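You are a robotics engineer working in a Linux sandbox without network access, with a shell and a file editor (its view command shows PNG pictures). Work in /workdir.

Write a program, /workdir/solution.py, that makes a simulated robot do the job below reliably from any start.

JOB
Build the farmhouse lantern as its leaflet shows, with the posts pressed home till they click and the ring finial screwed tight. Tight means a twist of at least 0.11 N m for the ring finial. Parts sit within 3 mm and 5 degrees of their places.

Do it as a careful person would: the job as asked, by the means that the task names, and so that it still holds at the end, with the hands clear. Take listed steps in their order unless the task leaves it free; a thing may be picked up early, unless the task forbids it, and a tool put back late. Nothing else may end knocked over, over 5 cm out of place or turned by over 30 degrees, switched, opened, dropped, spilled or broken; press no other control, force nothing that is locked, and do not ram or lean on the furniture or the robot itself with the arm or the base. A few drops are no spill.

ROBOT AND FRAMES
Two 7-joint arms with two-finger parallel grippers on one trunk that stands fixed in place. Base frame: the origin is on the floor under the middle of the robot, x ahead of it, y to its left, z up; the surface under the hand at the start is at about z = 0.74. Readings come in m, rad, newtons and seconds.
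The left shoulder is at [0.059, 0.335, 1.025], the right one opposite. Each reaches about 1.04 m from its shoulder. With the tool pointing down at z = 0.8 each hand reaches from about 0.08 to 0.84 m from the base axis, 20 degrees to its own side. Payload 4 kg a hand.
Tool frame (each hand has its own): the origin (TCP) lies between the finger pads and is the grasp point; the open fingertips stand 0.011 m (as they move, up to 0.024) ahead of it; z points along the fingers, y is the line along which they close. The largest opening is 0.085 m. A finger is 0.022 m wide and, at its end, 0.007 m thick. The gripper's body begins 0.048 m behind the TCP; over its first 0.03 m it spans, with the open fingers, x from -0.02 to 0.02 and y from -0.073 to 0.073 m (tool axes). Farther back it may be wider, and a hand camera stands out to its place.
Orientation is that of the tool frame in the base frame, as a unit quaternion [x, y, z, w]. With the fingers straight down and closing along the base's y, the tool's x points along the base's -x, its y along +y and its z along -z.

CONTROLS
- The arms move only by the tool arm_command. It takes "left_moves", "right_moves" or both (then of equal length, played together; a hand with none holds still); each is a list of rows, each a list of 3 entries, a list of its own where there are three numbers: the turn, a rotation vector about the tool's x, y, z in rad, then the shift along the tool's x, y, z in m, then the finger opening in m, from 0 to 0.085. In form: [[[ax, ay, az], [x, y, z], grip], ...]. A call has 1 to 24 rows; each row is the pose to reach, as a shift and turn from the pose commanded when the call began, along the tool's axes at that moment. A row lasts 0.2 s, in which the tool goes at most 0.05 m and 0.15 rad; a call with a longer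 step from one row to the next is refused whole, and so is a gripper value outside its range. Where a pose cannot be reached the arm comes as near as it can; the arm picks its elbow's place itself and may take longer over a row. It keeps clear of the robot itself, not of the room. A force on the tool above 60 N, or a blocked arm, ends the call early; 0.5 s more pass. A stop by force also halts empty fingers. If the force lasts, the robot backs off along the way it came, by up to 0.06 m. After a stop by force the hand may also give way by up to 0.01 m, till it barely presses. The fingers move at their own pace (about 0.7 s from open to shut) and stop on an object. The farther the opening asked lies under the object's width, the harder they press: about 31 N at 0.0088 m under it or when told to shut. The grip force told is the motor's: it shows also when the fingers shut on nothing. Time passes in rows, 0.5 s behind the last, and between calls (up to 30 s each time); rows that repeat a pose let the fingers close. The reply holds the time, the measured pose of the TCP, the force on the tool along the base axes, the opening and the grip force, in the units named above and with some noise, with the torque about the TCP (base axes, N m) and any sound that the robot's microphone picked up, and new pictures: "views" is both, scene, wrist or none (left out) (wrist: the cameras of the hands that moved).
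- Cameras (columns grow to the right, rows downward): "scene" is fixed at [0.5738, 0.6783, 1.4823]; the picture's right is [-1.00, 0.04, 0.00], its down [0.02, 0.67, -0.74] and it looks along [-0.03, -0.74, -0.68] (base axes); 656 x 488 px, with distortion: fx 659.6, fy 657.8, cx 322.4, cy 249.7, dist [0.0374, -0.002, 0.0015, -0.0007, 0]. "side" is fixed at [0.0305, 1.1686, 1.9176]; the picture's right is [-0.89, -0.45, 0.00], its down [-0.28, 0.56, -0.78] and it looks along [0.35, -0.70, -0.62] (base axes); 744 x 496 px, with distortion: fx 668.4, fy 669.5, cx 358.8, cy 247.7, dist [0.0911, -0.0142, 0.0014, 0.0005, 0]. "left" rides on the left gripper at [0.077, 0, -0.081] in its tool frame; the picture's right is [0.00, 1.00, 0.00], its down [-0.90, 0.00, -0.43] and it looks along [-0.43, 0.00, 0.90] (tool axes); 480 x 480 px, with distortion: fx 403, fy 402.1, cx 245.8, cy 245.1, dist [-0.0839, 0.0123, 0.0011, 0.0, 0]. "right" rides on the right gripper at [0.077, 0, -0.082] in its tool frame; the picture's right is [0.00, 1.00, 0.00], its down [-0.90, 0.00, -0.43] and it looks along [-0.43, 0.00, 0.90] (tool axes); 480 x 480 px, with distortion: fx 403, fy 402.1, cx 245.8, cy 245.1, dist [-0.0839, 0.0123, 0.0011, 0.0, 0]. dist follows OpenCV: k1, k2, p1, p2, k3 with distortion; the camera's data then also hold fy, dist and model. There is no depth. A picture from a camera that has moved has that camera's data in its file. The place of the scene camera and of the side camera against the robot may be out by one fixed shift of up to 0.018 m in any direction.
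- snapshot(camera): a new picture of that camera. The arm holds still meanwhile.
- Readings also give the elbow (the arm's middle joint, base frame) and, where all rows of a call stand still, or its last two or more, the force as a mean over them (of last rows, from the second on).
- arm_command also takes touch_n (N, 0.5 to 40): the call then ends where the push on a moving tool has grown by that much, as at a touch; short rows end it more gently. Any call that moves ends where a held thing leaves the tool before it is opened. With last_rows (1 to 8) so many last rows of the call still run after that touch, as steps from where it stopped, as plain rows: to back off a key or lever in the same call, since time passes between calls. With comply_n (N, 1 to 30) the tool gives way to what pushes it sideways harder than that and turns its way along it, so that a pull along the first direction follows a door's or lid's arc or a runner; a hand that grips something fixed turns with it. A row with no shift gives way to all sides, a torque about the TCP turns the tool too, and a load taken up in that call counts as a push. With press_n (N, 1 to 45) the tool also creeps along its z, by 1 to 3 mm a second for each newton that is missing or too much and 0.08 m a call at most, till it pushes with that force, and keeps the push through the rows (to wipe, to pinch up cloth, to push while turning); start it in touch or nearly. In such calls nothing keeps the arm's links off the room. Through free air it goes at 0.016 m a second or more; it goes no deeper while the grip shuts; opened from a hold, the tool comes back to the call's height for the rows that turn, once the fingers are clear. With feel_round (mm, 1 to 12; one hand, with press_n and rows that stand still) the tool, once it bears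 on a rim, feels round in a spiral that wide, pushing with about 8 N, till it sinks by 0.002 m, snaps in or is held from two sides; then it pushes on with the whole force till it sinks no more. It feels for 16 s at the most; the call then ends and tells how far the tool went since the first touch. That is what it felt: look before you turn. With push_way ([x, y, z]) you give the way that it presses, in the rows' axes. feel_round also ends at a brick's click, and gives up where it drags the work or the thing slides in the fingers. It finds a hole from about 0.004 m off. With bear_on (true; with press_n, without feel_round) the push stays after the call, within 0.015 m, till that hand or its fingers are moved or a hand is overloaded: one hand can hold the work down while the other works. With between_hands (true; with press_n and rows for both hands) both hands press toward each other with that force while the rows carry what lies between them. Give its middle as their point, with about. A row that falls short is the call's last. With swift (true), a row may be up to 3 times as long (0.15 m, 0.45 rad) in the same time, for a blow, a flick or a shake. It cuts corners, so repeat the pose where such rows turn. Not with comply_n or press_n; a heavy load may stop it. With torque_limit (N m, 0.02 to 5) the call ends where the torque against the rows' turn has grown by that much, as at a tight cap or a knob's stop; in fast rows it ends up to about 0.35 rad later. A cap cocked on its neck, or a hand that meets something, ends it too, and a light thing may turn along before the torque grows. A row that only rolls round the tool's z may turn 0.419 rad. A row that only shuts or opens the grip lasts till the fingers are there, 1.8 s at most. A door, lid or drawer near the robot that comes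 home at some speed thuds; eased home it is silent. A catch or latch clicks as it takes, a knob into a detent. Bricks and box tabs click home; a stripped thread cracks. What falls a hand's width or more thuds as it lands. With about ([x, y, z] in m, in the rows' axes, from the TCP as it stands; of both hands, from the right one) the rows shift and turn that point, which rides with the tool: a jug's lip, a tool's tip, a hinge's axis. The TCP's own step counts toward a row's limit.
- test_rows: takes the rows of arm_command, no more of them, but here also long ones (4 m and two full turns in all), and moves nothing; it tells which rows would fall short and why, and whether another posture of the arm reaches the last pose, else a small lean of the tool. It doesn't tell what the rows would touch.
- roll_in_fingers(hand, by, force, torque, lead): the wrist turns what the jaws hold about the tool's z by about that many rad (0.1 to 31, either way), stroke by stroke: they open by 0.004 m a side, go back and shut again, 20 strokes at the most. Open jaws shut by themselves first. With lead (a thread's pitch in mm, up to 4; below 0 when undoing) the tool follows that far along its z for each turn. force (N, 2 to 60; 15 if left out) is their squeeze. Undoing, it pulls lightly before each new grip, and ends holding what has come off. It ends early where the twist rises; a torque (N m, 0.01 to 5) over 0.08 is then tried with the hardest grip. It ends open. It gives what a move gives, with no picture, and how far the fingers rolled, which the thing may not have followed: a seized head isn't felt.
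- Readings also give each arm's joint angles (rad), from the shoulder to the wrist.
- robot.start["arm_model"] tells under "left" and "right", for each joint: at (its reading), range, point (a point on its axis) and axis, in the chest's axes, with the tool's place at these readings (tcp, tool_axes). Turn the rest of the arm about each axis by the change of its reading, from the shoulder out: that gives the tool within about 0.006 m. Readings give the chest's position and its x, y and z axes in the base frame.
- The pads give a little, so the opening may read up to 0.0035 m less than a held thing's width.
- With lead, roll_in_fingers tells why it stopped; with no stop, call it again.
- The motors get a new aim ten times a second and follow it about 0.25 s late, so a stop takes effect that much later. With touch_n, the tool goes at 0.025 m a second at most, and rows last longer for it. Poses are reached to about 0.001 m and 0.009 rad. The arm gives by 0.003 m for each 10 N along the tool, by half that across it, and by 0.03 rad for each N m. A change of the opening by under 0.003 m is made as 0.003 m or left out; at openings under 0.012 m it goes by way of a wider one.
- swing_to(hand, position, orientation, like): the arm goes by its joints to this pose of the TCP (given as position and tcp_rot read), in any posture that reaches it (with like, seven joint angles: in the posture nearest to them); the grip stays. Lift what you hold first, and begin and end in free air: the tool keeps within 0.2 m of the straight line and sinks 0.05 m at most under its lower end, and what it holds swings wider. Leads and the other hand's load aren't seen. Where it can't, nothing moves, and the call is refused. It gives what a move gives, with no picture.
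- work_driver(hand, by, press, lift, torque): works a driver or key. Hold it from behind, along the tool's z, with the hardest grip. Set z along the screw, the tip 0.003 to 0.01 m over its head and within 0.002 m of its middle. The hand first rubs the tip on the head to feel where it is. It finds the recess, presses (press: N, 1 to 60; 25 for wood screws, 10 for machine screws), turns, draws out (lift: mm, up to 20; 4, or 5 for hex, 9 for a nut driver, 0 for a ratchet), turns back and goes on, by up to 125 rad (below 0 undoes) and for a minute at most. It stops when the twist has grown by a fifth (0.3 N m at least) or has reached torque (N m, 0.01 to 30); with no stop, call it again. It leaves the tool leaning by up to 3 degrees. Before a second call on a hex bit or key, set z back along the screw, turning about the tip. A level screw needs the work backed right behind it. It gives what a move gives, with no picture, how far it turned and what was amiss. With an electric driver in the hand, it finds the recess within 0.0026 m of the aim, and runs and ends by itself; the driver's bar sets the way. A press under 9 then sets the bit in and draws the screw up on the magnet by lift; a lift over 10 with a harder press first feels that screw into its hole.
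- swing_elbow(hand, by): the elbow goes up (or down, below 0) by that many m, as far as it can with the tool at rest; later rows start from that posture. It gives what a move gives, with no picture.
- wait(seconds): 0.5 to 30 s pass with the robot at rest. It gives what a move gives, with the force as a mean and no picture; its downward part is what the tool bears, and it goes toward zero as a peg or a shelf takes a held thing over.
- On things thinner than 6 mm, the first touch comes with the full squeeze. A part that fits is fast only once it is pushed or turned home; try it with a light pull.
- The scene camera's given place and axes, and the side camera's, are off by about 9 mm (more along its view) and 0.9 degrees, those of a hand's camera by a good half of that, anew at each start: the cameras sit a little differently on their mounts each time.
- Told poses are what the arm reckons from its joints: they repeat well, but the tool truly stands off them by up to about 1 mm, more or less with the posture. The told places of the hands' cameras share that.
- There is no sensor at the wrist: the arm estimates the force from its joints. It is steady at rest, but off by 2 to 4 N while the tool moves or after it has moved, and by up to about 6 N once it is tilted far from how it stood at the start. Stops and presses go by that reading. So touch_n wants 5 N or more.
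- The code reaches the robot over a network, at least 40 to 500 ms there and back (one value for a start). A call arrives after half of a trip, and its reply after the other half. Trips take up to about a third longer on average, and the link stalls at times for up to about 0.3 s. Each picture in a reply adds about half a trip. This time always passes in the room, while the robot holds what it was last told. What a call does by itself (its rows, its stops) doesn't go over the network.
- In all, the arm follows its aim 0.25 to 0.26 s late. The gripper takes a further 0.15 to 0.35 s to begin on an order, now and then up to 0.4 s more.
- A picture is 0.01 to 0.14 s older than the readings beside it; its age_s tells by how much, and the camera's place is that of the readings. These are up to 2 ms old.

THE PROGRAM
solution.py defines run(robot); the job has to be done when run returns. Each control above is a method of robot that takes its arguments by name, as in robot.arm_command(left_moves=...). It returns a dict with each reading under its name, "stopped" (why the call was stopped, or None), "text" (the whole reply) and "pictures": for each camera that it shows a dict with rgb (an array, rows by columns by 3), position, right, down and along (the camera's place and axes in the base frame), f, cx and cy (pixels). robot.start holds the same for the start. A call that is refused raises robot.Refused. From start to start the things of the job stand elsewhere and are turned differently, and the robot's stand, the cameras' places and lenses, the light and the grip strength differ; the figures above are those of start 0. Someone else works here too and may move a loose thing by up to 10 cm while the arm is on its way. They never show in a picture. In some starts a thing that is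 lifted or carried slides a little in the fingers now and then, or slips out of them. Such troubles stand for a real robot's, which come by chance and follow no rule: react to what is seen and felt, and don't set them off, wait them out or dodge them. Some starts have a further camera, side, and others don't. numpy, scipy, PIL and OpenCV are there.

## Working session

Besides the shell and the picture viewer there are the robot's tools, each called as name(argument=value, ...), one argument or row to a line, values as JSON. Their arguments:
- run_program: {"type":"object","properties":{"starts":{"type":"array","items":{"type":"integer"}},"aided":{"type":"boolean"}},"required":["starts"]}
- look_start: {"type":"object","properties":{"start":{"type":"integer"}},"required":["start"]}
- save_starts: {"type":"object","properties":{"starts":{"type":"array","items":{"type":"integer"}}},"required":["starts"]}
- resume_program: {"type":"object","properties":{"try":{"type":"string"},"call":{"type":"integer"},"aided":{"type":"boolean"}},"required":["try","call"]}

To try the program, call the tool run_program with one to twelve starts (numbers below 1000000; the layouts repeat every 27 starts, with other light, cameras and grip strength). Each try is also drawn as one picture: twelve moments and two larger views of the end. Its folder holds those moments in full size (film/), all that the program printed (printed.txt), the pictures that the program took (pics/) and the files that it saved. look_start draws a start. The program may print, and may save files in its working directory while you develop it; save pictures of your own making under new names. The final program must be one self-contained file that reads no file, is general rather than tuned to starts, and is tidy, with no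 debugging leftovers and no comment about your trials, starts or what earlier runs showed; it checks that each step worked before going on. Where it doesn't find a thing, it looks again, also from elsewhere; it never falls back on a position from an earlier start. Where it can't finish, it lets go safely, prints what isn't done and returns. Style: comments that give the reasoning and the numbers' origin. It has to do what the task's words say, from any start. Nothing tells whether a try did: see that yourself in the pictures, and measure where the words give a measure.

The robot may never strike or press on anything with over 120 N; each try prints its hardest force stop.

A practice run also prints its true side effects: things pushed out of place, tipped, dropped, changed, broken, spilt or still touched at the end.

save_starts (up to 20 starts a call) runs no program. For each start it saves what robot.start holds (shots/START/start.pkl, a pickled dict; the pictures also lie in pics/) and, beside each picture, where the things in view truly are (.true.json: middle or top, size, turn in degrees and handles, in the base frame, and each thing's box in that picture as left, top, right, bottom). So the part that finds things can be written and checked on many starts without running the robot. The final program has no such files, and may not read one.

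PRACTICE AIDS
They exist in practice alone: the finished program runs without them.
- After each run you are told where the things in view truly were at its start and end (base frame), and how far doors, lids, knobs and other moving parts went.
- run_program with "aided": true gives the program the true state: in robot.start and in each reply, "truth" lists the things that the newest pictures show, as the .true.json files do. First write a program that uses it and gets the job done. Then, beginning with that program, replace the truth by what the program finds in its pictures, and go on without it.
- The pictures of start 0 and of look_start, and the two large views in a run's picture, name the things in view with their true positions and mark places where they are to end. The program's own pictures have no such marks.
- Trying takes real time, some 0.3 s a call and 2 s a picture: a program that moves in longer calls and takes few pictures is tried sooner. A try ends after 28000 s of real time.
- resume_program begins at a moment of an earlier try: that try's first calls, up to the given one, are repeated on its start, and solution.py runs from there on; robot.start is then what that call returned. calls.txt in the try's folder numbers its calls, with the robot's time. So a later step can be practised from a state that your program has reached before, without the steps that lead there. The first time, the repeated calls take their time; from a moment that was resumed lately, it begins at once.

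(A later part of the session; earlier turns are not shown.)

resume_program(
  try="008_start21",
  call=177,
  aided=true,
)

```text
start 21: the program ran to its end; ended at 437 s after 97 calls; force stops 0; side effects: none; picture: runs/009_start21/film.png
truly, at the start (base frame, m): candle holder middle [0.52, -0.205, 0.762], turned -90.0 degrees; boxwood candle ring middle [0.652, -0.201, 0.757], turned -96.0 degrees; pillar candle middle [0.758, -0.207, 0.788], turned 4.0 degrees; cross panel middle [0.525, 0.305, 0.813], turned -90.0 degrees; cross panel middle [0.59, 0.305, 0.813], turned -90.0 degrees; cross panel middle [0.655, 0.305, 0.813], turned -90.0 degrees; cross panel middle [0.72, 0.305, 0.813], turned -90.0 degrees; top frame middle [0.743, -0.419, 0.759], turned -161.0 degrees; lantern roof middle [0.497, -0.375, 0.79], turned -155.0 degrees; roof disc middle [0.505, 0.103, 0.762], turned -90.0 degrees; corner post middle [0.525, 0.175, 0.83], turned -90.0 degrees; corner post middle [0.59, 0.175, 0.83], turned -90.0 degrees; corner post middle [0.655, 0.175, 0.83], turned -90.0 degrees; corner post middle [0.72, 0.175, 0.83], turned -90.0 degrees; ring finial middle [0.5, -0.133, 0.776], turned -90.0 degrees; lantern base middle [0.61, -0.015, 0.761], turned -90.0 degrees
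truly, at the end (base frame, m): candle holder middle [0.61, -0.015, 0.774], turned -91.0 degrees; boxwood candle ring middle [0.61, -0.013, 0.781], turned -97.0 degrees; pillar candle middle [0.61, -0.016, 0.804], turned 4.0 degrees; cross panel middle [0.662, -0.015, 0.837], turned -90.0 degrees; cross panel middle [0.558, -0.015, 0.837], turned -90.0 degrees; cross panel middle [0.611, -0.067, 0.837], turned 0.0 degrees; cross panel middle [0.61, 0.037, 0.837], turned 0.0 degrees; top frame middle [0.743, -0.419, 0.759], turned -161.0 degrees; lantern roof middle [0.497, -0.375, 0.79], turned -155.0 degrees; roof disc middle [0.505, 0.103, 0.762], turned -90.0 degrees; corner post middle [0.662, -0.067, 0.838], turned -90.0 degrees; corner post middle [0.558, -0.067, 0.838], turned -90.0 degrees; corner post middle [0.662, 0.037, 0.838], turned -90.0 degrees; corner post middle [0.558, 0.037, 0.838], turned -92.0 degrees; ring finial middle [0.5, -0.133, 0.776], turned -90.0 degrees; lantern base middle [0.61, -0.015, 0.761], turned -90.0 degrees
 o 0.0349 0.1  
grip t 383.8 [0.6549, 0.3064, 0.8816] F [-0.4, 1.8, 0.8] M [-0.25, -0.04, -0.02] o 0.0061 21.8  
lifted t 384.8 [0.6547, 0.3065, 0.9219] F [0.1, 0.7, 1.0] M [0.09, 0.01, -0.07] o 0.0061 22.0  
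[([0.663, -0.015, 0.837], -90.0, 0), ([0.558, -0.015, 0.837], -90.0, 0), ([0.655, 0.305, 0.854], -90.0, 0), ([0.72, 0.305, 0.813], -90.0, 0)]
swing dt 8.0 dq [ 0.  0.  0. -0.  0. -0.  0.] q [ 0.73  0.73 -0.    0.8   0.24  1.35 -0.75] err [0.1 0.1 0.1] [-0.1  1.   0.5]  
above t 395.6 [0.6088, -0.066, 1.0421] F [-0.4, -0.8, -0.2] M [0.17, -0.18, -0.08] o 0.0061 22.2  
touch t 402.4 [0.6089, -0.0665, 0.9058] F [1.2, 1.3, 2.5] M [-0.26, 0.04, 0.05] o 0.0061 23.3 stopped in row 20 (left hand): the force on the tool changed by as much as was asked; the  
[([0.662, -0.015, 0.837], -90.0, 0), ([0.558, -0.015, 0.837], -90.0, 0), ([0.61, -0.067, 0.838], 0.0, 1), ([0.72, 0.305, 0.813], -90.0, 0)]
grip t 403.9 [0.6079, -0.066, 0.906] F [-0.4, 1.1, 0.5] M [-0.12, -0.16, 0.03] o 0.03 0.0  
[([0.662, -0.016, 0.837], -90.0, 0), ([0.558, -0.015, 0.837], -90.0, 0), ([0.611, -0.067, 0.837], 0.0, 0), ([0.72, 0.305, 0.813], -90.0, 0)]
swing dt 8.0 dq [-0.  0. -0. -0.  0.  0.  0.] q [-0.04  0.97 -0.    0.66 -0.17  1.53  1.62] err [-0.  -0.1  0.1] [-0.  -0.3  0.1]  
grip t 414.2 [0.7203, 0.3056, 0.9419] F [0.8, -0.4, 0.6] M [-0.03, -0.21, -0.25] o 0.0349 0.0  
grip t 416.9 [0.7197, 0.3052, 0.8815] F [-0.3, 1.9, 0.8] M [-0.37, -0.26, -0.14] o 0.0061 21.9  
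lifted t 417.9 [0.7197, 0.3063, 0.9221] F [-1.0, 0.2, 0.7] M [-0.15, -0.48, -0.11] o 0.0061 22.2  
[([0.662, -0.016, 0.837], -90.0, 0), ([0.558, -0.015, 0.837], -90.0, 0), ([0.611, -0.067, 0.837], 0.0, 0), ([0.72, 0.306, 0.854], -90.0, 1)]
swing dt 6.9 dq [ 0.01 -0.    0.03  0.   -0.02 -0.    0.01] q [ 0.53  0.67  0.    0.86  0.09  1.46 -0.54] err [ 0. -0. -0.] [-0.4  0.4  0.4]  
above t 427.6 [0.6094, 0.0377, 1.0425] F [0.2, 0.4, 0.8] M [0.06, -0.21, 0.03] o 0.0061 22.4  
touch t 434.5 [0.6103, 0.0373, 0.91] F [0.2, 2.6, -0.6] M [-0.45, -0.25, -0.08] o 0.0061 22.2 stopped in row 20 (left hand): the force on the tool changed by as much as was asked; the  
[([0.662, -0.015, 0.837], -90.0, 0), ([0.558, -0.015, 0.837], -90.0, 0), ([0.611, -0.067, 0.837], 0.0, 0), ([0.61, 0.037, 0.837], 0.0, 0)]
grip t 435.9 [0.6098, 0.0377, 0.9103] F [-0.8, 0.7, -0.1] M [-0.09, -0.23, -0.08] o 0.03 0.0  
[([0.662, -0.015, 0.837], -90.0, 0), ([0.558, -0.015, 0.837], -90.0, 0), ([0.611, -0.067, 0.837], 0.0, 0), ([0.61, 0.037, 0.837], 0.0, 0)]
```

```bash
cd /workdir; ls; ls src dev runs; head -c 9000 runs/009_start21/printed.txt
```

```text
dev
pics
runs
shots
solution.py
src
start0
tmp
dev:
explib.py
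h.py
layouts.pkl
mont.py
show.py
show1.py
t1.py
t2.py
t3.py

runs:
003_start0
004_start0
005_start0
006_start21
007_start21
008_start21
009_start21

src:
a_geom.py
b_view.py
swing dt 5.7 dq [-0.02  0.   -0.02 -0.    0.01 -0.    0.  ] q [ 0.1   0.47  0.    1.39 -0.    1.28 -0.1 ] err [ 0.1 -0.  -0.2] [ 0.4 -0.1  0. ]  
swing dt 9.5 dq [-0.01 -0.02 -0.01  0.01  0.01 -0.01 -0.  ] q [ 0.04  0.79  0.37  2.24 -1.85  1.52  2.93] err [-0.  -0.1  0.1] [0.2 0.1 0.4]  
swing dt 2.8 dq [-0. -0.  0.  0. -0. -0.  0.] q [ 0.52  0.64 -0.    1.11  0.09  1.24 -0.55] err [-0.2 -0.  -0.1] [-0.3  0.1  0. ]  
touch t 294.5 [0.6557, -0.0669, 0.93] F [-0.2, 1.1, 1.3] M [-0.08, -0.04, -0.21] o 0.0132 0.1 stopped in row 6 (left hand): the force on the tool changed by as much as was asked; the c 
push t 295.7 [0.656, -0.0664, 0.9298] F [-0.8, 0.8, 3.9] M [-0.1, -0.1, -0.14] o 0.0132 0.0  
push t 296.7 [0.6562, -0.0669, 0.9297] F [-1.4, 0.7, 7.6] M [-0.03, -0.09, -0.07] o 0.0132 0.1  
push t 297.8 [0.6564, -0.0668, 0.9297] F [-1.2, 1.5, 10.2] M [-0.1, 0.02, -0.08] o 0.0137 0.4  
push t 298.8 [0.6572, -0.0671, 0.9294] F [-1.4, 1.7, 13.4] M [-0.04, 0.08, -0.05] o 0.0137 0.5  
push t 299.8 [0.6567, -0.0674, 0.9286] F [-3.1, 2.7, 16.2] M [0.02, 0.1, -0.01] o 0.0137 1.3  ['heard: snap']
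[([0.662, -0.067, 0.838], -90.0, 0), ([0.558, -0.067, 0.838], -90.0, 0), ([0.662, 0.037, 0.839], -90.0, 0), ([0.558, 0.037, 0.839], -91.0, 0)]
touch t 304.9 [0.6628, 0.037, 0.9282] F [-1.1, 0.8, 1.6] M [-0.1, -0.38, -0.11] o 0.0132 0.1 stopped in row 6 (left hand): the force on the tool changed by as much as was asked; the c 
press t 307.3 [0.6633, 0.037, 0.9269] F [-4.6, 4.1, 29.0] M [0.04, -0.07, -0.07] o 0.0137 0.4  ['heard: snap']
[([0.662, -0.067, 0.838], -90.0, 0), ([0.558, -0.067, 0.838], -90.0, 0), ([0.662, 0.037, 0.838], -90.0, 0), ([0.558, 0.037, 0.839], -91.0, 0)]
touch t 312.5 [0.5544, 0.0369, 0.9299] F [-1.3, 1.4, 2.3] M [-0.29, -0.29, -0.07] o 0.0132 0.0 stopped in row 4 (left hand): the force on the tool changed by as much as was asked; the c 
press t 315.0 [0.5555, 0.0359, 0.9281] F [-4.9, 3.8, 29.4] M [0.05, 0.15, -0.03] o 0.0141 1.5  ['heard: snap']
[([0.662, -0.067, 0.838], -90.0, 0), ([0.558, -0.067, 0.838], -90.0, 0), ([0.662, 0.037, 0.838], -90.0, 0), ([0.558, 0.037, 0.838], -92.0, 0)]
touch t 320.1 [0.5538, -0.0673, 0.9284] F [-1.5, 1.0, 0.4] M [-0.07, -0.26, -0.12] o 0.0132 0.1 stopped in row 6 (left hand): the force on the tool changed by as much as was asked; the c 
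press t 323.3 [0.554, -0.0714, 0.9275] F [-6.9, 4.1, 31.4] M [0.06, 0.07, -0.43] o 0.0181 8.6  
[([0.662, -0.067, 0.838], -90.0, 0), ([0.558, -0.067, 0.838], -90.0, 0), ([0.662, 0.037, 0.838], -90.0, 0), ([0.558, 0.037, 0.838], -91.0, 0)]
[([0.662, -0.067, 0.838], -90.0, 0), ([0.558, -0.067, 0.838], -90.0, 0), ([0.662, 0.037, 0.838], -90.0, 0), ([0.558, 0.037, 0.838], -91.0, 0)] [([0.61, -0.015, 0.761], -90.0, 0)]
swing dt 2.7 dq [-0.    0.   -0.   -0.   -0.    0.01  0.  ] q [ 0.16  0.46  0.    1.35  0.03  1.15 -0.17] err [ 0.  -0.1 -0.1] [ 0.3  0.3 -0.2]  
swing dt 7.1 dq [-0.01 -0.   -0.02  0.    0.01 -0.01 -0.  ] q [-0.23  0.52 -0.    1.61 -0.47  1.16  2.02] err [ 0.2 -0.1  0.1] [ 0.2 -0.3  0.3]  
grip t 335.6 [0.5253, 0.3065, 0.9414] F [-0.7, 1.3, 2.1] M [-0.1, -0.3, -0.03] o 0.0349 0.1  
grip t 338.3 [0.5243, 0.3067, 0.8817] F [-1.0, 1.9, 1.2] M [-0.17, -0.33, -0.15] o 0.0061 22.5  
lifted t 339.1 [0.5254, 0.3065, 0.9223] F [-1.2, 0.4, 1.6] M [0.03, -0.31, -0.2] o 0.0061 22.5  
[([0.525, 0.305, 0.854], -90.0, 0), ([0.59, 0.305, 0.813], -90.0, 0), ([0.655, 0.305, 0.813], -90.0, 0), ([0.72, 0.305, 0.813], -90.0, 0)]
swing dt 3.3 dq [-0.01 -0.   -0.02  0.01  0.02 -0.01 -0.  ] q [ 0.34  0.9  -0.    0.5  -0.41  1.59  1.19] err [0.2 0.  0. ] [ 0.3 -0.1  0.1]  
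above t 345.2 [0.6615, -0.0128, 1.0414] F [-0.9, 2.2, 0.9] M [-0.29, -0.43, 0.09] o 0.0061 23.0  
touch t 351.8 [0.6629, -0.0134, 0.9057] F [-1.2, 1.4, 6.3] M [-0.16, -0.51, 0.0] o 0.0061 22.1  
[([0.663, -0.015, 0.837], -90.0, 0), ([0.59, 0.305, 0.813], -90.0, 0), ([0.655, 0.305, 0.813], -90.0, 0), ([0.72, 0.305, 0.813], -90.0, 0)]
grip t 353.6 [0.663, -0.0134, 0.9056] F [-1.2, 0.9, 1.8] M [-0.2, -0.54, 0.0] o 0.03 0.0  
[([0.663, -0.015, 0.837], -90.0, 0), ([0.59, 0.305, 0.813], -90.0, 0), ([0.655, 0.305, 0.813], -90.0, 0), ([0.72, 0.305, 0.813], -90.0, 0)]
swing dt 2.5 dq [ 0.    0.    0.01 -0.   -0.    0.    0.01] q [ 0.05  0.61  0.    1.35 -0.    1.18  1.52] err [-0.  -0.2  0.2] [ 0.  -0.2 -0.2]  
grip t 358.4 [0.5901, 0.3052, 0.9422] F [-0.3, 0.2, 1.5] M [-0.12, -0.28, 0.02] o 0.0349 0.0  
grip t 361.1 [0.5899, 0.3046, 0.8819] F [-2.7, 1.4, 1.7] M [-0.24, -0.6, -0.18] o 0.0061 22.4  
lifted t 362.1 [0.5905, 0.3049, 0.9213] F [-2.8, 0.1, -1.0] M [0.03, -0.46, -0.11] o 0.0061 22.5  
[([0.663, -0.015, 0.837], -90.0, 0), ([0.59, 0.306, 0.853], -90.0, 0), ([0.655, 0.305, 0.813], -90.0, 0), ([0.72, 0.305, 0.813], -90.0, 0)]
swing dt 2.6 dq [-0.01  0.01 -0.02 -0.01  0.02  0.01 -0.  ] q [ 0.61  0.78  0.    0.65 -0.    1.72  0.96] err [-0.  -0.2  0.2] [ 0.7 -0.1  0. ]  
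above t 367.5 [0.5582, -0.0143, 1.042] F [-1.4, 0.6, 0.2] M [-0.16, -0.41, -0.06] o 0.0057 22.1  
touch t 374.5 [0.5585, -0.015, 0.9061] F [-0.6, 0.2, 1.8] M [-0.33, -0.16, -0.11] o 0.0057 21.7 stopped in row 20 (left hand): the force on the tool changed by as much as was asked; the  
[([0.663, -0.015, 0.837], -90.0, 0), ([0.558, -0.014, 0.837], -90.0, 0), ([0.655, 0.305, 0.813], -90.0, 0), ([0.72, 0.305, 0.813], -90.0, 0)]
grip t 375.7 [0.5579, -0.0142, 0.9056] F [0.6, 0.2, 0.7] M [-0.09, -0.03, -0.11] o 0.03 0.1  
[([0.663, -0.015, 0.837], -90.0, 0), ([0.558, -0.015, 0.837], -90.0, 0), ([0.655, 0.305, 0.813], -90.0, 0), ([0.72, 0.305, 0.813], -90.0, 0)]
swing dt 3.5 dq [-0.    0.01 -0.01 -0.01  0.01  0.01 -0.  ] q [-0.14  0.79  0.    1.07 -0.35  1.35  1.8 ] err [-0.3  0.  -0.1] [ 0.2 -0.5 -0.5]  
grip t 381.2 [0.6554, 0.3063, 0.9416] F [-1.1, 1.1, 1.3] M [0.01, -0.46, -0.04] o 0.0349 0.1  
grip t 383.8 [0.6549, 0.3064, 0.8816] F [-0.4, 1.8, 0.8] M [-0.25, -0.04, -0.02] o 0.0061 21.8  
lifted t 384.8 [0.6547, 0.3065, 0.9219] F [0.1, 0.7, 1.0] M [0.09, 0.01, -0.07] o 0.0061 22.0  
[([0.663, -0.015, 0.837], -90.0, 0), ([0.558, -0.015, 0.837], -90.0, 0), ([0.655, 0.305, 0.854], -90.0, 0), ([0.72, 0.305, 0.813], -90.0, 0)]
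swing dt 8.0 dq [ 0.  0.  0. -0.  0. -0.  0.] q [ 0.73  0.73 -0.    0.8   0.24  1.35 -0.75] err [0.1 0.1 0.1] [-0.1  1.   0.5]  
above t 395.6 [0.6088, -0.066, 1.0421] F [-0.4, -0.8, -0.2] M [0.17, -0.18, -0.08] o 0.0061 22.2  
touch t 402.4 [0.6089, -0.0665, 0.9058] F [1.2, 1.3, 2.5] M [-0.26, 0.04, 0.05] o 0.0061 23.3 stopped in row 20 (left hand): the force on the tool changed by as much as was asked; the  
[([0.662, -0.015, 0.837], -90.0, 0), ([0.558, -0.015, 0.837], -90.0, 0), ([0.61, -0.067, 0.838], 0.0, 1), ([0.72, 0.305, 0.813], -90.0, 0)]
grip t 403.9 [0.6079, -0.066, 0.906] F [-0.4, 1.1, 0.5] M [-0.12, -0.16, 0.03] o 0.03 0.0  
[([0.662, -0.016, 0.837], -90.0, 0), ([0.558, -0.015, 0.837], -90.0, 0), ([0.611, -0.067, 0.837], 0.0, 0), ([0.72, 0.305, 0.813], -90.0, 0)]
swing dt 8.0 dq [-0.  0. -0. -0.  0.  0.  0.] q [-0.04  0.97 -0.    0.66 -0.17  1.53  1.62] err [-0.  -0.1  0.1] [-0.  -0.3  0.1]  
grip t 414.2 [0.7203, 0.3056, 0.9419] F [0.8, -0.4, 0.6] M [-0.03, -0.21, -0.25] o 0.0349 0.0  
grip t 416.9 [0.7197, 0.3052, 0.8815] F [-0.3, 1.9, 0.8] M [-0.37, -0.26, -0.14] o 0.0061 21.9  
lifted t 417.9 [0.7197, 0.3063, 0.9221] F [-1.0, 0.2, 0.7] M [-0.15, -0.48, -0.11] o 0.0061 22.2  
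[([0.662, -0.016, 0.837], -90.0, 0), ([0.558, -0.015, 0.837], -90.0, 0), ([0.611, -0.067, 0.837], 0.0, 0), ([0.72, 0.306, 0.854], -90.0, 1)]
swing dt 6.9 dq [ 0.01 -0.    0.03  0.   -0.02 -0.    0.01] q [ 0.53  0.67  0.    0.86  0.09  1.46 -0.54] err [ 0. -0. -0.] [-0.4  0.4  0.4]  
above t 427.6 [0.6094, 0.0377, 1.0425] F [0.2, 0.4, 0.8] M [0.06, -0.21, 0.03] o 0.0061 22.4  
touch t 434.5 [0.6103, 0.0373, 0.91] F [0.2, 2.6, -0.6] M [-0.45, -0.25, -0.08] o 0.0061 22.2 stopped in row 20 (left hand): the force on the tool changed by as much as was asked; the  
[([0.662, -0.015, 0.837], -90.0, 0), ([0.558, -0.015, 0.837], -90.0, 0), ([0.611, -0.067, 0.837], 0.0, 0), ([0.61, 0.037, 0.837], 0.0, 0)]
grip t 435.9 [0.6098, 0.0377, 0.9103] F [-0.8, 0.7, -0.1] M [-0.09, -0.23, -0.08] o 0.03 0.0  
[([0.662, -0.015, 0.837], -90.0, 0), ([0.558, -0.015, 0.837], -90.0, 0), ([0.611, -0.067, 0.837], 0.0, 0), ([0.61, 0.037, 0.837], 0.0, 0)]
```

```bash
cd /workdir; cat src/a_geom.py; cat dev/explib.py
```

```text
import cv2
import numpy as np
from scipy.spatial import ConvexHull
from scipy.spatial.transform import Rotation

MM = 0.001
DEG = np.pi / 180
X, Y, Z = np.eye(3)


# --------------------------------------------------------------------------------------
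# Rigid motions, as 4 x 4 matrices
# --------------------------------------------------------------------------------------

def norm(v):
    return np.linalg.norm(v, axis=-1)


def unit(v):
    v = np.asarray(v, float)
    return v / np.maximum(norm(v), 1e-12)[..., None]


def pose(axes=None, place=(0, 0, 0)):
    T = np.eye(4)
    if axes is not None:
        T[:3, :3] = axes
    T[:3, 3] = place
    return T


def shift(*by):
    return pose(place=by[0] if len(by) == 1 else by)


def turn(rotation_vector):
    return pose(cv2.Rodrigues(np.asarray(rotation_vector, float))[0])


def turn_about(point, rotation_vector):
    return shift(point) @ turn(rotation_vector) @ shift(-np.asarray(point))


def inv(T):
    return pose(T[:3, :3].T, -T[:3, :3].T @ T[:3, 3])


def apply(T, points):
    return np.asarray(points, float) @ T[:3, :3].T + T[:3, 3]


def rotvec(T):
    return Rotation.from_matrix(T[:3, :3]).as_rotvec()


def to_six(T):
    return np.r_[rotvec(T), T[:3, 3]]


def from_six(v):
    return shift(v[3:]) @ turn(v[:3])


def angle_between(a, b):
    return float(np.arctan2(norm(np.cross(a, b)), np.dot(a, b)))


def swing(a, b):
    """The shortest turn that takes direction a to direction b."""
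    return turn(unit(np.cross(a, b)) * angle_between(a, b))


def wrap(angle, period=2 * np.pi):
    return (angle + period / 2) % period - period / 2


def heading(v):
    return float(np.arctan2(v[1], v[0]))


def level(angle):
    """The horizontal unit vector with this heading."""
    return np.array([np.cos(angle), np.sin(angle), 0.0])


def upright(place, yaw=0.0):
    return shift(place) @ turn(Z * yaw)


def tilt_of(T):
    return angle_between(T[:3, 2], Z)


def yaw_of(T):
    return heading((swing(T[:3, 2], Z) @ T)[:3, 0])


# --------------------------------------------------------------------------------------
# Shapes: sampled edges (to compare with pictures) and convex solids (to hide and to hit)
# --------------------------------------------------------------------------------------

def rectangle(half_x, half_y, z, x=0.0, y=0.0):
    return np.array([[x + a * half_x, y + b * half_y, z] for a, b in ((1, -1), (1, 1), (-1, 1), (-1, -1))])


def circle(radius, z, x=0.0, y=0.0, count=None):
    count = count or int(np.clip(radius * 2, 16, 48))
    a = np.arange(count) * 2 * np.pi / count
    return np.c_[x + radius * np.cos(a), y + radius * np.sin(a), np.full(count, float(z))]


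def box(half_x, half_y, low, high, x=0.0, y=0.0):
    return np.vstack([rectangle(half_x, half_y, low, x, y), rectangle(half_x, half_y, high, x, y)])


class Solid:
    """The convex hull of some points (m), kept as planes: normals @ p <= offsets inside."""

    def __init__(self, corners):
        hull = ConvexHull(corners)
        planes = np.unique(np.round(hull.equations, 6), axis=0)
        self.corners = np.asarray(corners)[hull.vertices]
        self.normals, self.offsets = planes[:, :3], -planes[:, 3]
        self.middle = self.corners.mean(0)
        self.radius = norm(self.corners - self.middle).max()

    def distance(self, points):
        """Below zero inside; outside never more than the true distance."""
        return (points @ self.normals.T - self.offsets).max(-1)

    def hides(self, eye, points, grow):
        """Which points lie behind this solid, grown by a margin, as seen from the eye."""
        rays = points - eye
        towards = self.middle - eye
        near = norm(np.cross(rays, towards)) < (self.radius + 2 * abs(grow)) * norm(rays)
        hidden = np.zeros(len(points), bool)
        if near.any():
            rate = rays[near] @ self.normals.T
            room = self.offsets + grow - self.normals @ eye
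            at = room / np.where(np.abs(rate) < 1e-12, 1e-12, rate)
            enter = np.where(rate < 0, at, 0.0).max(1)
            leave = np.where(rate >= 0, at, np.inf).min(1)
            hidden[near] = (enter < leave) & (enter < 1 - 3 * max(grow, 0) / norm(rays[near]))
        return hidden


class Shape:
    """Built from measures in mm. Every edge sample knows the normals of its two faces, which
    tell from any side whether it is an outline, a crease or hidden."""

    SPACING = 2.0

    def __init__(self, dark=False):
        self.dark = dark
        self.solids = []
        self.samples = np.zeros((0, 15))

    def edge(self, a, b, face, other_face, sharp=True, coarse=True):
        a, b = np.asarray(a, float), np.asarray(b, float)
        count = max(1, round(norm(b - a) / self.SPACING))
        points = a + (np.arange(count)[:, None] + 0.5) / count * (b - a)
        rest = np.r_[unit(b - a), unit(face), unit(other_face), sharp, coarse, len(self.samples)]
        self.samples = np.vstack([self.samples, np.c_[points * MM, np.tile(rest, (count, 1))]])

    def solid(self, *corners):
        self.solids.append(Solid(np.vstack(corners) * MM))

    def loft(self, low, high, draw="low high sides", hole=False, smooth=False, solid=True, below=None, above=None):
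        """The wall between two loops that run anticlockwise. below and above are the loops that
        the surface goes on to, where it doesn't end in a flat cap."""
        def walls(a, b):
            return unit(np.cross(np.roll(a + b, -1, 0) - a - b, b - a)) * (-1 if hole else 1)

        axis = unit(np.cross(low - low.mean(0), np.roll(low, -1, 0) - low.mean(0)).sum(0))
        wall = walls(low, high)
        under = np.tile(-axis, (len(low), 1)) if below is None else walls(below, low)
        over = np.tile(axis, (len(low), 1)) if above is None else walls(high, above)
        for i in range(len(low)):
            j = (i + 1) % len(low)
            if "low" in draw:
                self.edge(low[i], low[j], wall[i], under[i], sharp="soft" not in draw)
            if "high" in draw:
                self.edge(high[i], high[j], wall[i], over[i], sharp="soft" not in draw)
            if "sides" in draw and not hole:
                self.edge(low[j], high[j], wall[i], wall[j], sharp=not smooth)
        if solid and not hole:
            self.solid(low[::max(1, len(low) // 16)], high[::max(1, len(low) // 16)])

    def torus(self, radius, tube, where=np.eye(4), count=48):
        """A ring round the z axis of where (whose place is in mm)."""
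        a = np.linspace(0, 2 * np.pi, 24, endpoint=False)
        loops = [apply(where, circle(radius + tube * np.cos(b), tube * np.sin(b), count=count)) for b in a]
        for k in range(len(loops)):
            ahead = np.roll(loops[k], -1, 0) - loops[k]
            faces = [unit(np.cross(ahead, loops[(k + d + 1) % len(a)] - loops[(k + d) % len(a)])) for d in (-1, 0)]
            rows = np.c_[(loops[k] + ahead / 2) * MM, unit(ahead), faces[0], faces[1], np.zeros(count), np.ones(count), np.full(count, len(self.samples))]
            self.samples = np.vstack([self.samples, rows])
        step = count // 12
        for i in range(0, count, step):
            self.solid(*[loop[[i, (i + step) % count]] for loop in loops[::3]])

import pickle
DOWN=np.diag([-1.,1,-1])
def tool(place,yaw=180,lean=0):
    """yaw: heading of tool x (camera side), lean: tool z tipped toward the camera side by deg"""
    return shift(place)@turn(Z*(yaw*DEG+np.pi))@pose(DOWN)@turn(Y*lean*DEG)
def untwist(T):
    S=swing(-Z,T[:3,2]); return rotvec(S),heading((inv(S)@T)[:3,0])
MOUNT={'left':np.array([0.077,0,-0.0806]),'right':np.array([0.077,0,-0.082])}
CAMA=np.array([-0.431,0,0.902])
SHOTS=[]
def dump(): pickle.dump(SHOTS,open('shots.pkl','wb'))
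class Rig:
    def __init__(s,robot):
        s.r=robot;s.last=robot.start;s.L=Arm(s,'left');s.R=Arm(s,'right');s.truth={}
        s.note(robot.start)
    def note(s,r):
        if 'truth' in r:
            t=r['truth']; t=t['things'] if isinstance(t,dict) else t
            seen={}
            for k in t: seen.setdefault(k['name'],[]).append(k)
            s.truth.update(seen)
    def call(s,name,**kw):
        r=getattr(s.r,name)(**kw); s.note(r)
        if 'left_position' in r: s.last=r
        return r
    def snap(s,cam,name=None):
        r=s.call('snapshot',camera=cam); SHOTS.append((name,cam,dict(s.last),dict(r))); return r
    def tr(s,n): return [(k['centre'],k['yaw'],k['tilt']) for k in s.truth.get(n,[])]
class Arm:
    def __init__(s,rig,h):
        s.rig=rig;s.h=h;s.g=0.085;s.S=np.array([0.06,0.33 if h=='left' else -0.33,1.0248])
        s.psi=None
    @property
    def T(s): return pose(Rotation.from_quat(s.rig.last[s.h+'_tcp_rot']).as_matrix(),s.rig.last[s.h+'_position'])
    def cmd(s,rows,**kw):
        return s.rig.call('arm_command',**{s.h+'_moves':rows},**kw)
    def go(s,T,g=None,step=0.04,astep=0.13,hold=0,**kw):
        if g is not None: s.g=g
        A=s.T; a,ya=untwist(A); b,yb=untwist(T)
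        q7=s.rig.last[s.h+'_joint angles'][6]*(1 if s.h=='right' else -1)
        ra=heading(A[:3,3]-s.S); rb=heading(T[:3,3]-s.S)
        ya=ra+q7+wrap(ya-ra-q7); yb=rb+wrap(yb-rb)
        if abs(wrap(yb-ya))<0.5: yb=ya+wrap(yb-ya)
        n=max(1,int(np.ceil(norm(T[:3,3]-A[:3,3])/step)),int(np.ceil((norm(b-a)+abs(yb-ya))/astep)))
        P=[shift(A[:3,3]+(T[:3,3]-A[:3,3])*k/n)@turn(a+(b-a)*k/n)@tool([0,0,0],(ya+(yb-ya)*k/n)/DEG) for k in range(1,n+1)]
        P+=[P[-1]]*hold
        while P:
            rows=[]
            for Q in P[:20]:
                D=inv(A)@Q; rows.append([rotvec(D),D[:3,3],s.g])
            A=P[:20][-1];P=P[20:]
            r=s.cmd(rows,**kw)
            if r['stopped']: print(s.h,'STOP',r['stopped']);return r
            if 'reach' in r['text']: print([l for l in r['text'].split('\n') if 'reach' in l]);A=s.T
        return r
    def rel(s,d,n=None,w=(0,0,0),hold=0,**kw):
        R=s.T[:3,:3]; d=R.T@np.array(d,float); w=R.T@np.array(w,float)
        n=n or max(1,int(np.ceil(norm(d)/0.02)))
        rows=[[w*k/n,d*k/n,s.g] for k in range(1,n+1)]
        return s.cmd(rows+[rows[-1]]*hold,**kw)
    def grip(s,g,**kw):
        s.g=g; r=s.cmd([[[0,0,0],[0,0,0],g]],**kw); s.say('grip'); return r
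    def say(s,m=''):
        r=s.rig.last;h=s.h
        extra=[l for l in r['text'].split('\n') if not l.startswith(('left_','right_','chest','t:','left joints','right joints','truth','hardest','stops so far','stopped in'))]
        print(m,'t',r['t'],r[h+'_position'],'F',r[h+'_force'],'M',r[h+'_moment'],'o',r[h+'_opening'],r[h+'_gripper_force'],(r['stopped'] or '')[:90],extra or '')
    def view(s,target,dist,yaw,lean):
        T=tool([0,0,0],yaw,lean); R=T[:3,:3]
        T[:3,3]=np.array(target)-R@CAMA*dist-R@MOUNT[s.h]; return T
    def look(s,target,dist,yaw,lean,name=None,**kw):
        s.go(s.view(target,dist,yaw,lean),hold=1,**kw); return s.snap(name)
    def snap(s,name=None): return s.rig.snap(s.h,name)
def tip(w): return 0.024-(0.057-np.sqrt(0.057**2-(w/2-0.006)**2))
def up(T,d): return shift(0,0,d)@T
def Rz(a): return turn(Z*a)[:3,:3]
def Ry(a): return turn(Y*a)[:3,:3]
SIGN={'left':np.array([-1,1,1,1,1,1,1]),'right':np.array([1,1,-1,1,-1,1,-1])}
def ik(h,T,sw=0.0,flip=1):
    S=np.array([0.06,0.33 if h=='left' else -0.33,1.0248]);W=T[:3,3]-0.3095*T[:3,2];d=norm(W-S);n=(W-S)/d
    a=(0.4208**2-0.3144**2+d*d)/(2*d);r=np.sqrt(max(0.4208**2-a*a,1e-6))
    upv=unit(Z-n*n[2]);side=np.cross(upv,n)*(1 if h=='left' else -1)
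    E=S+a*n+r*(np.cos(sw)*upv+np.sin(sw)*side)
    u=unit(E-S);t1=heading(u);t2=np.arccos(u[2]);R=Rz(t1)@Ry(t2)
    f=R.T@unit(W-E);t3=heading(f);t4=np.arccos(f[2]);R=R@Rz(t3)@Ry(t4)
    M=R.T@T[:3,:3]@Rz(np.pi);t5=heading(M[:,2]*flip);t6=flip*np.arccos(M[2,2]);t7=heading(((Rz(t5)@Ry(t6)).T@M)[:,0])
    return np.array([t1,t2,t3,t4,t5,t6,t7])*SIGN[h],E
def swingto(A,T,sw=0.0,flip=1):
    q,E=ik(A.h,T,sw*DEG,flip);t0=A.rig.last['t']
    try: r=A.rig.call('swing_to',hand=A.h,position=T[:3,3],orientation=Rotation.from_matrix(T[:3,:3]).as_quat(),like=q)
    except Exception as e: print('REFUSED',e,q);return
    D=to_six(inv(T)@A.T)
    print('swing dt',round(r['t']-t0,1),'dq',np.round(r[A.h+'_joint angles']-q,2),'q',np.round(q,2),'err',np.round(D[:3]/DEG,1),np.round(D[3:]*1000,1),r['stopped'] or '',[l for l in r['text'].split('\n') if not l.startswith(('left_','right_','chest','t:','left joints','right joints','truth','hardest','stops so'))] or '')
Arm.swing=swingto
```

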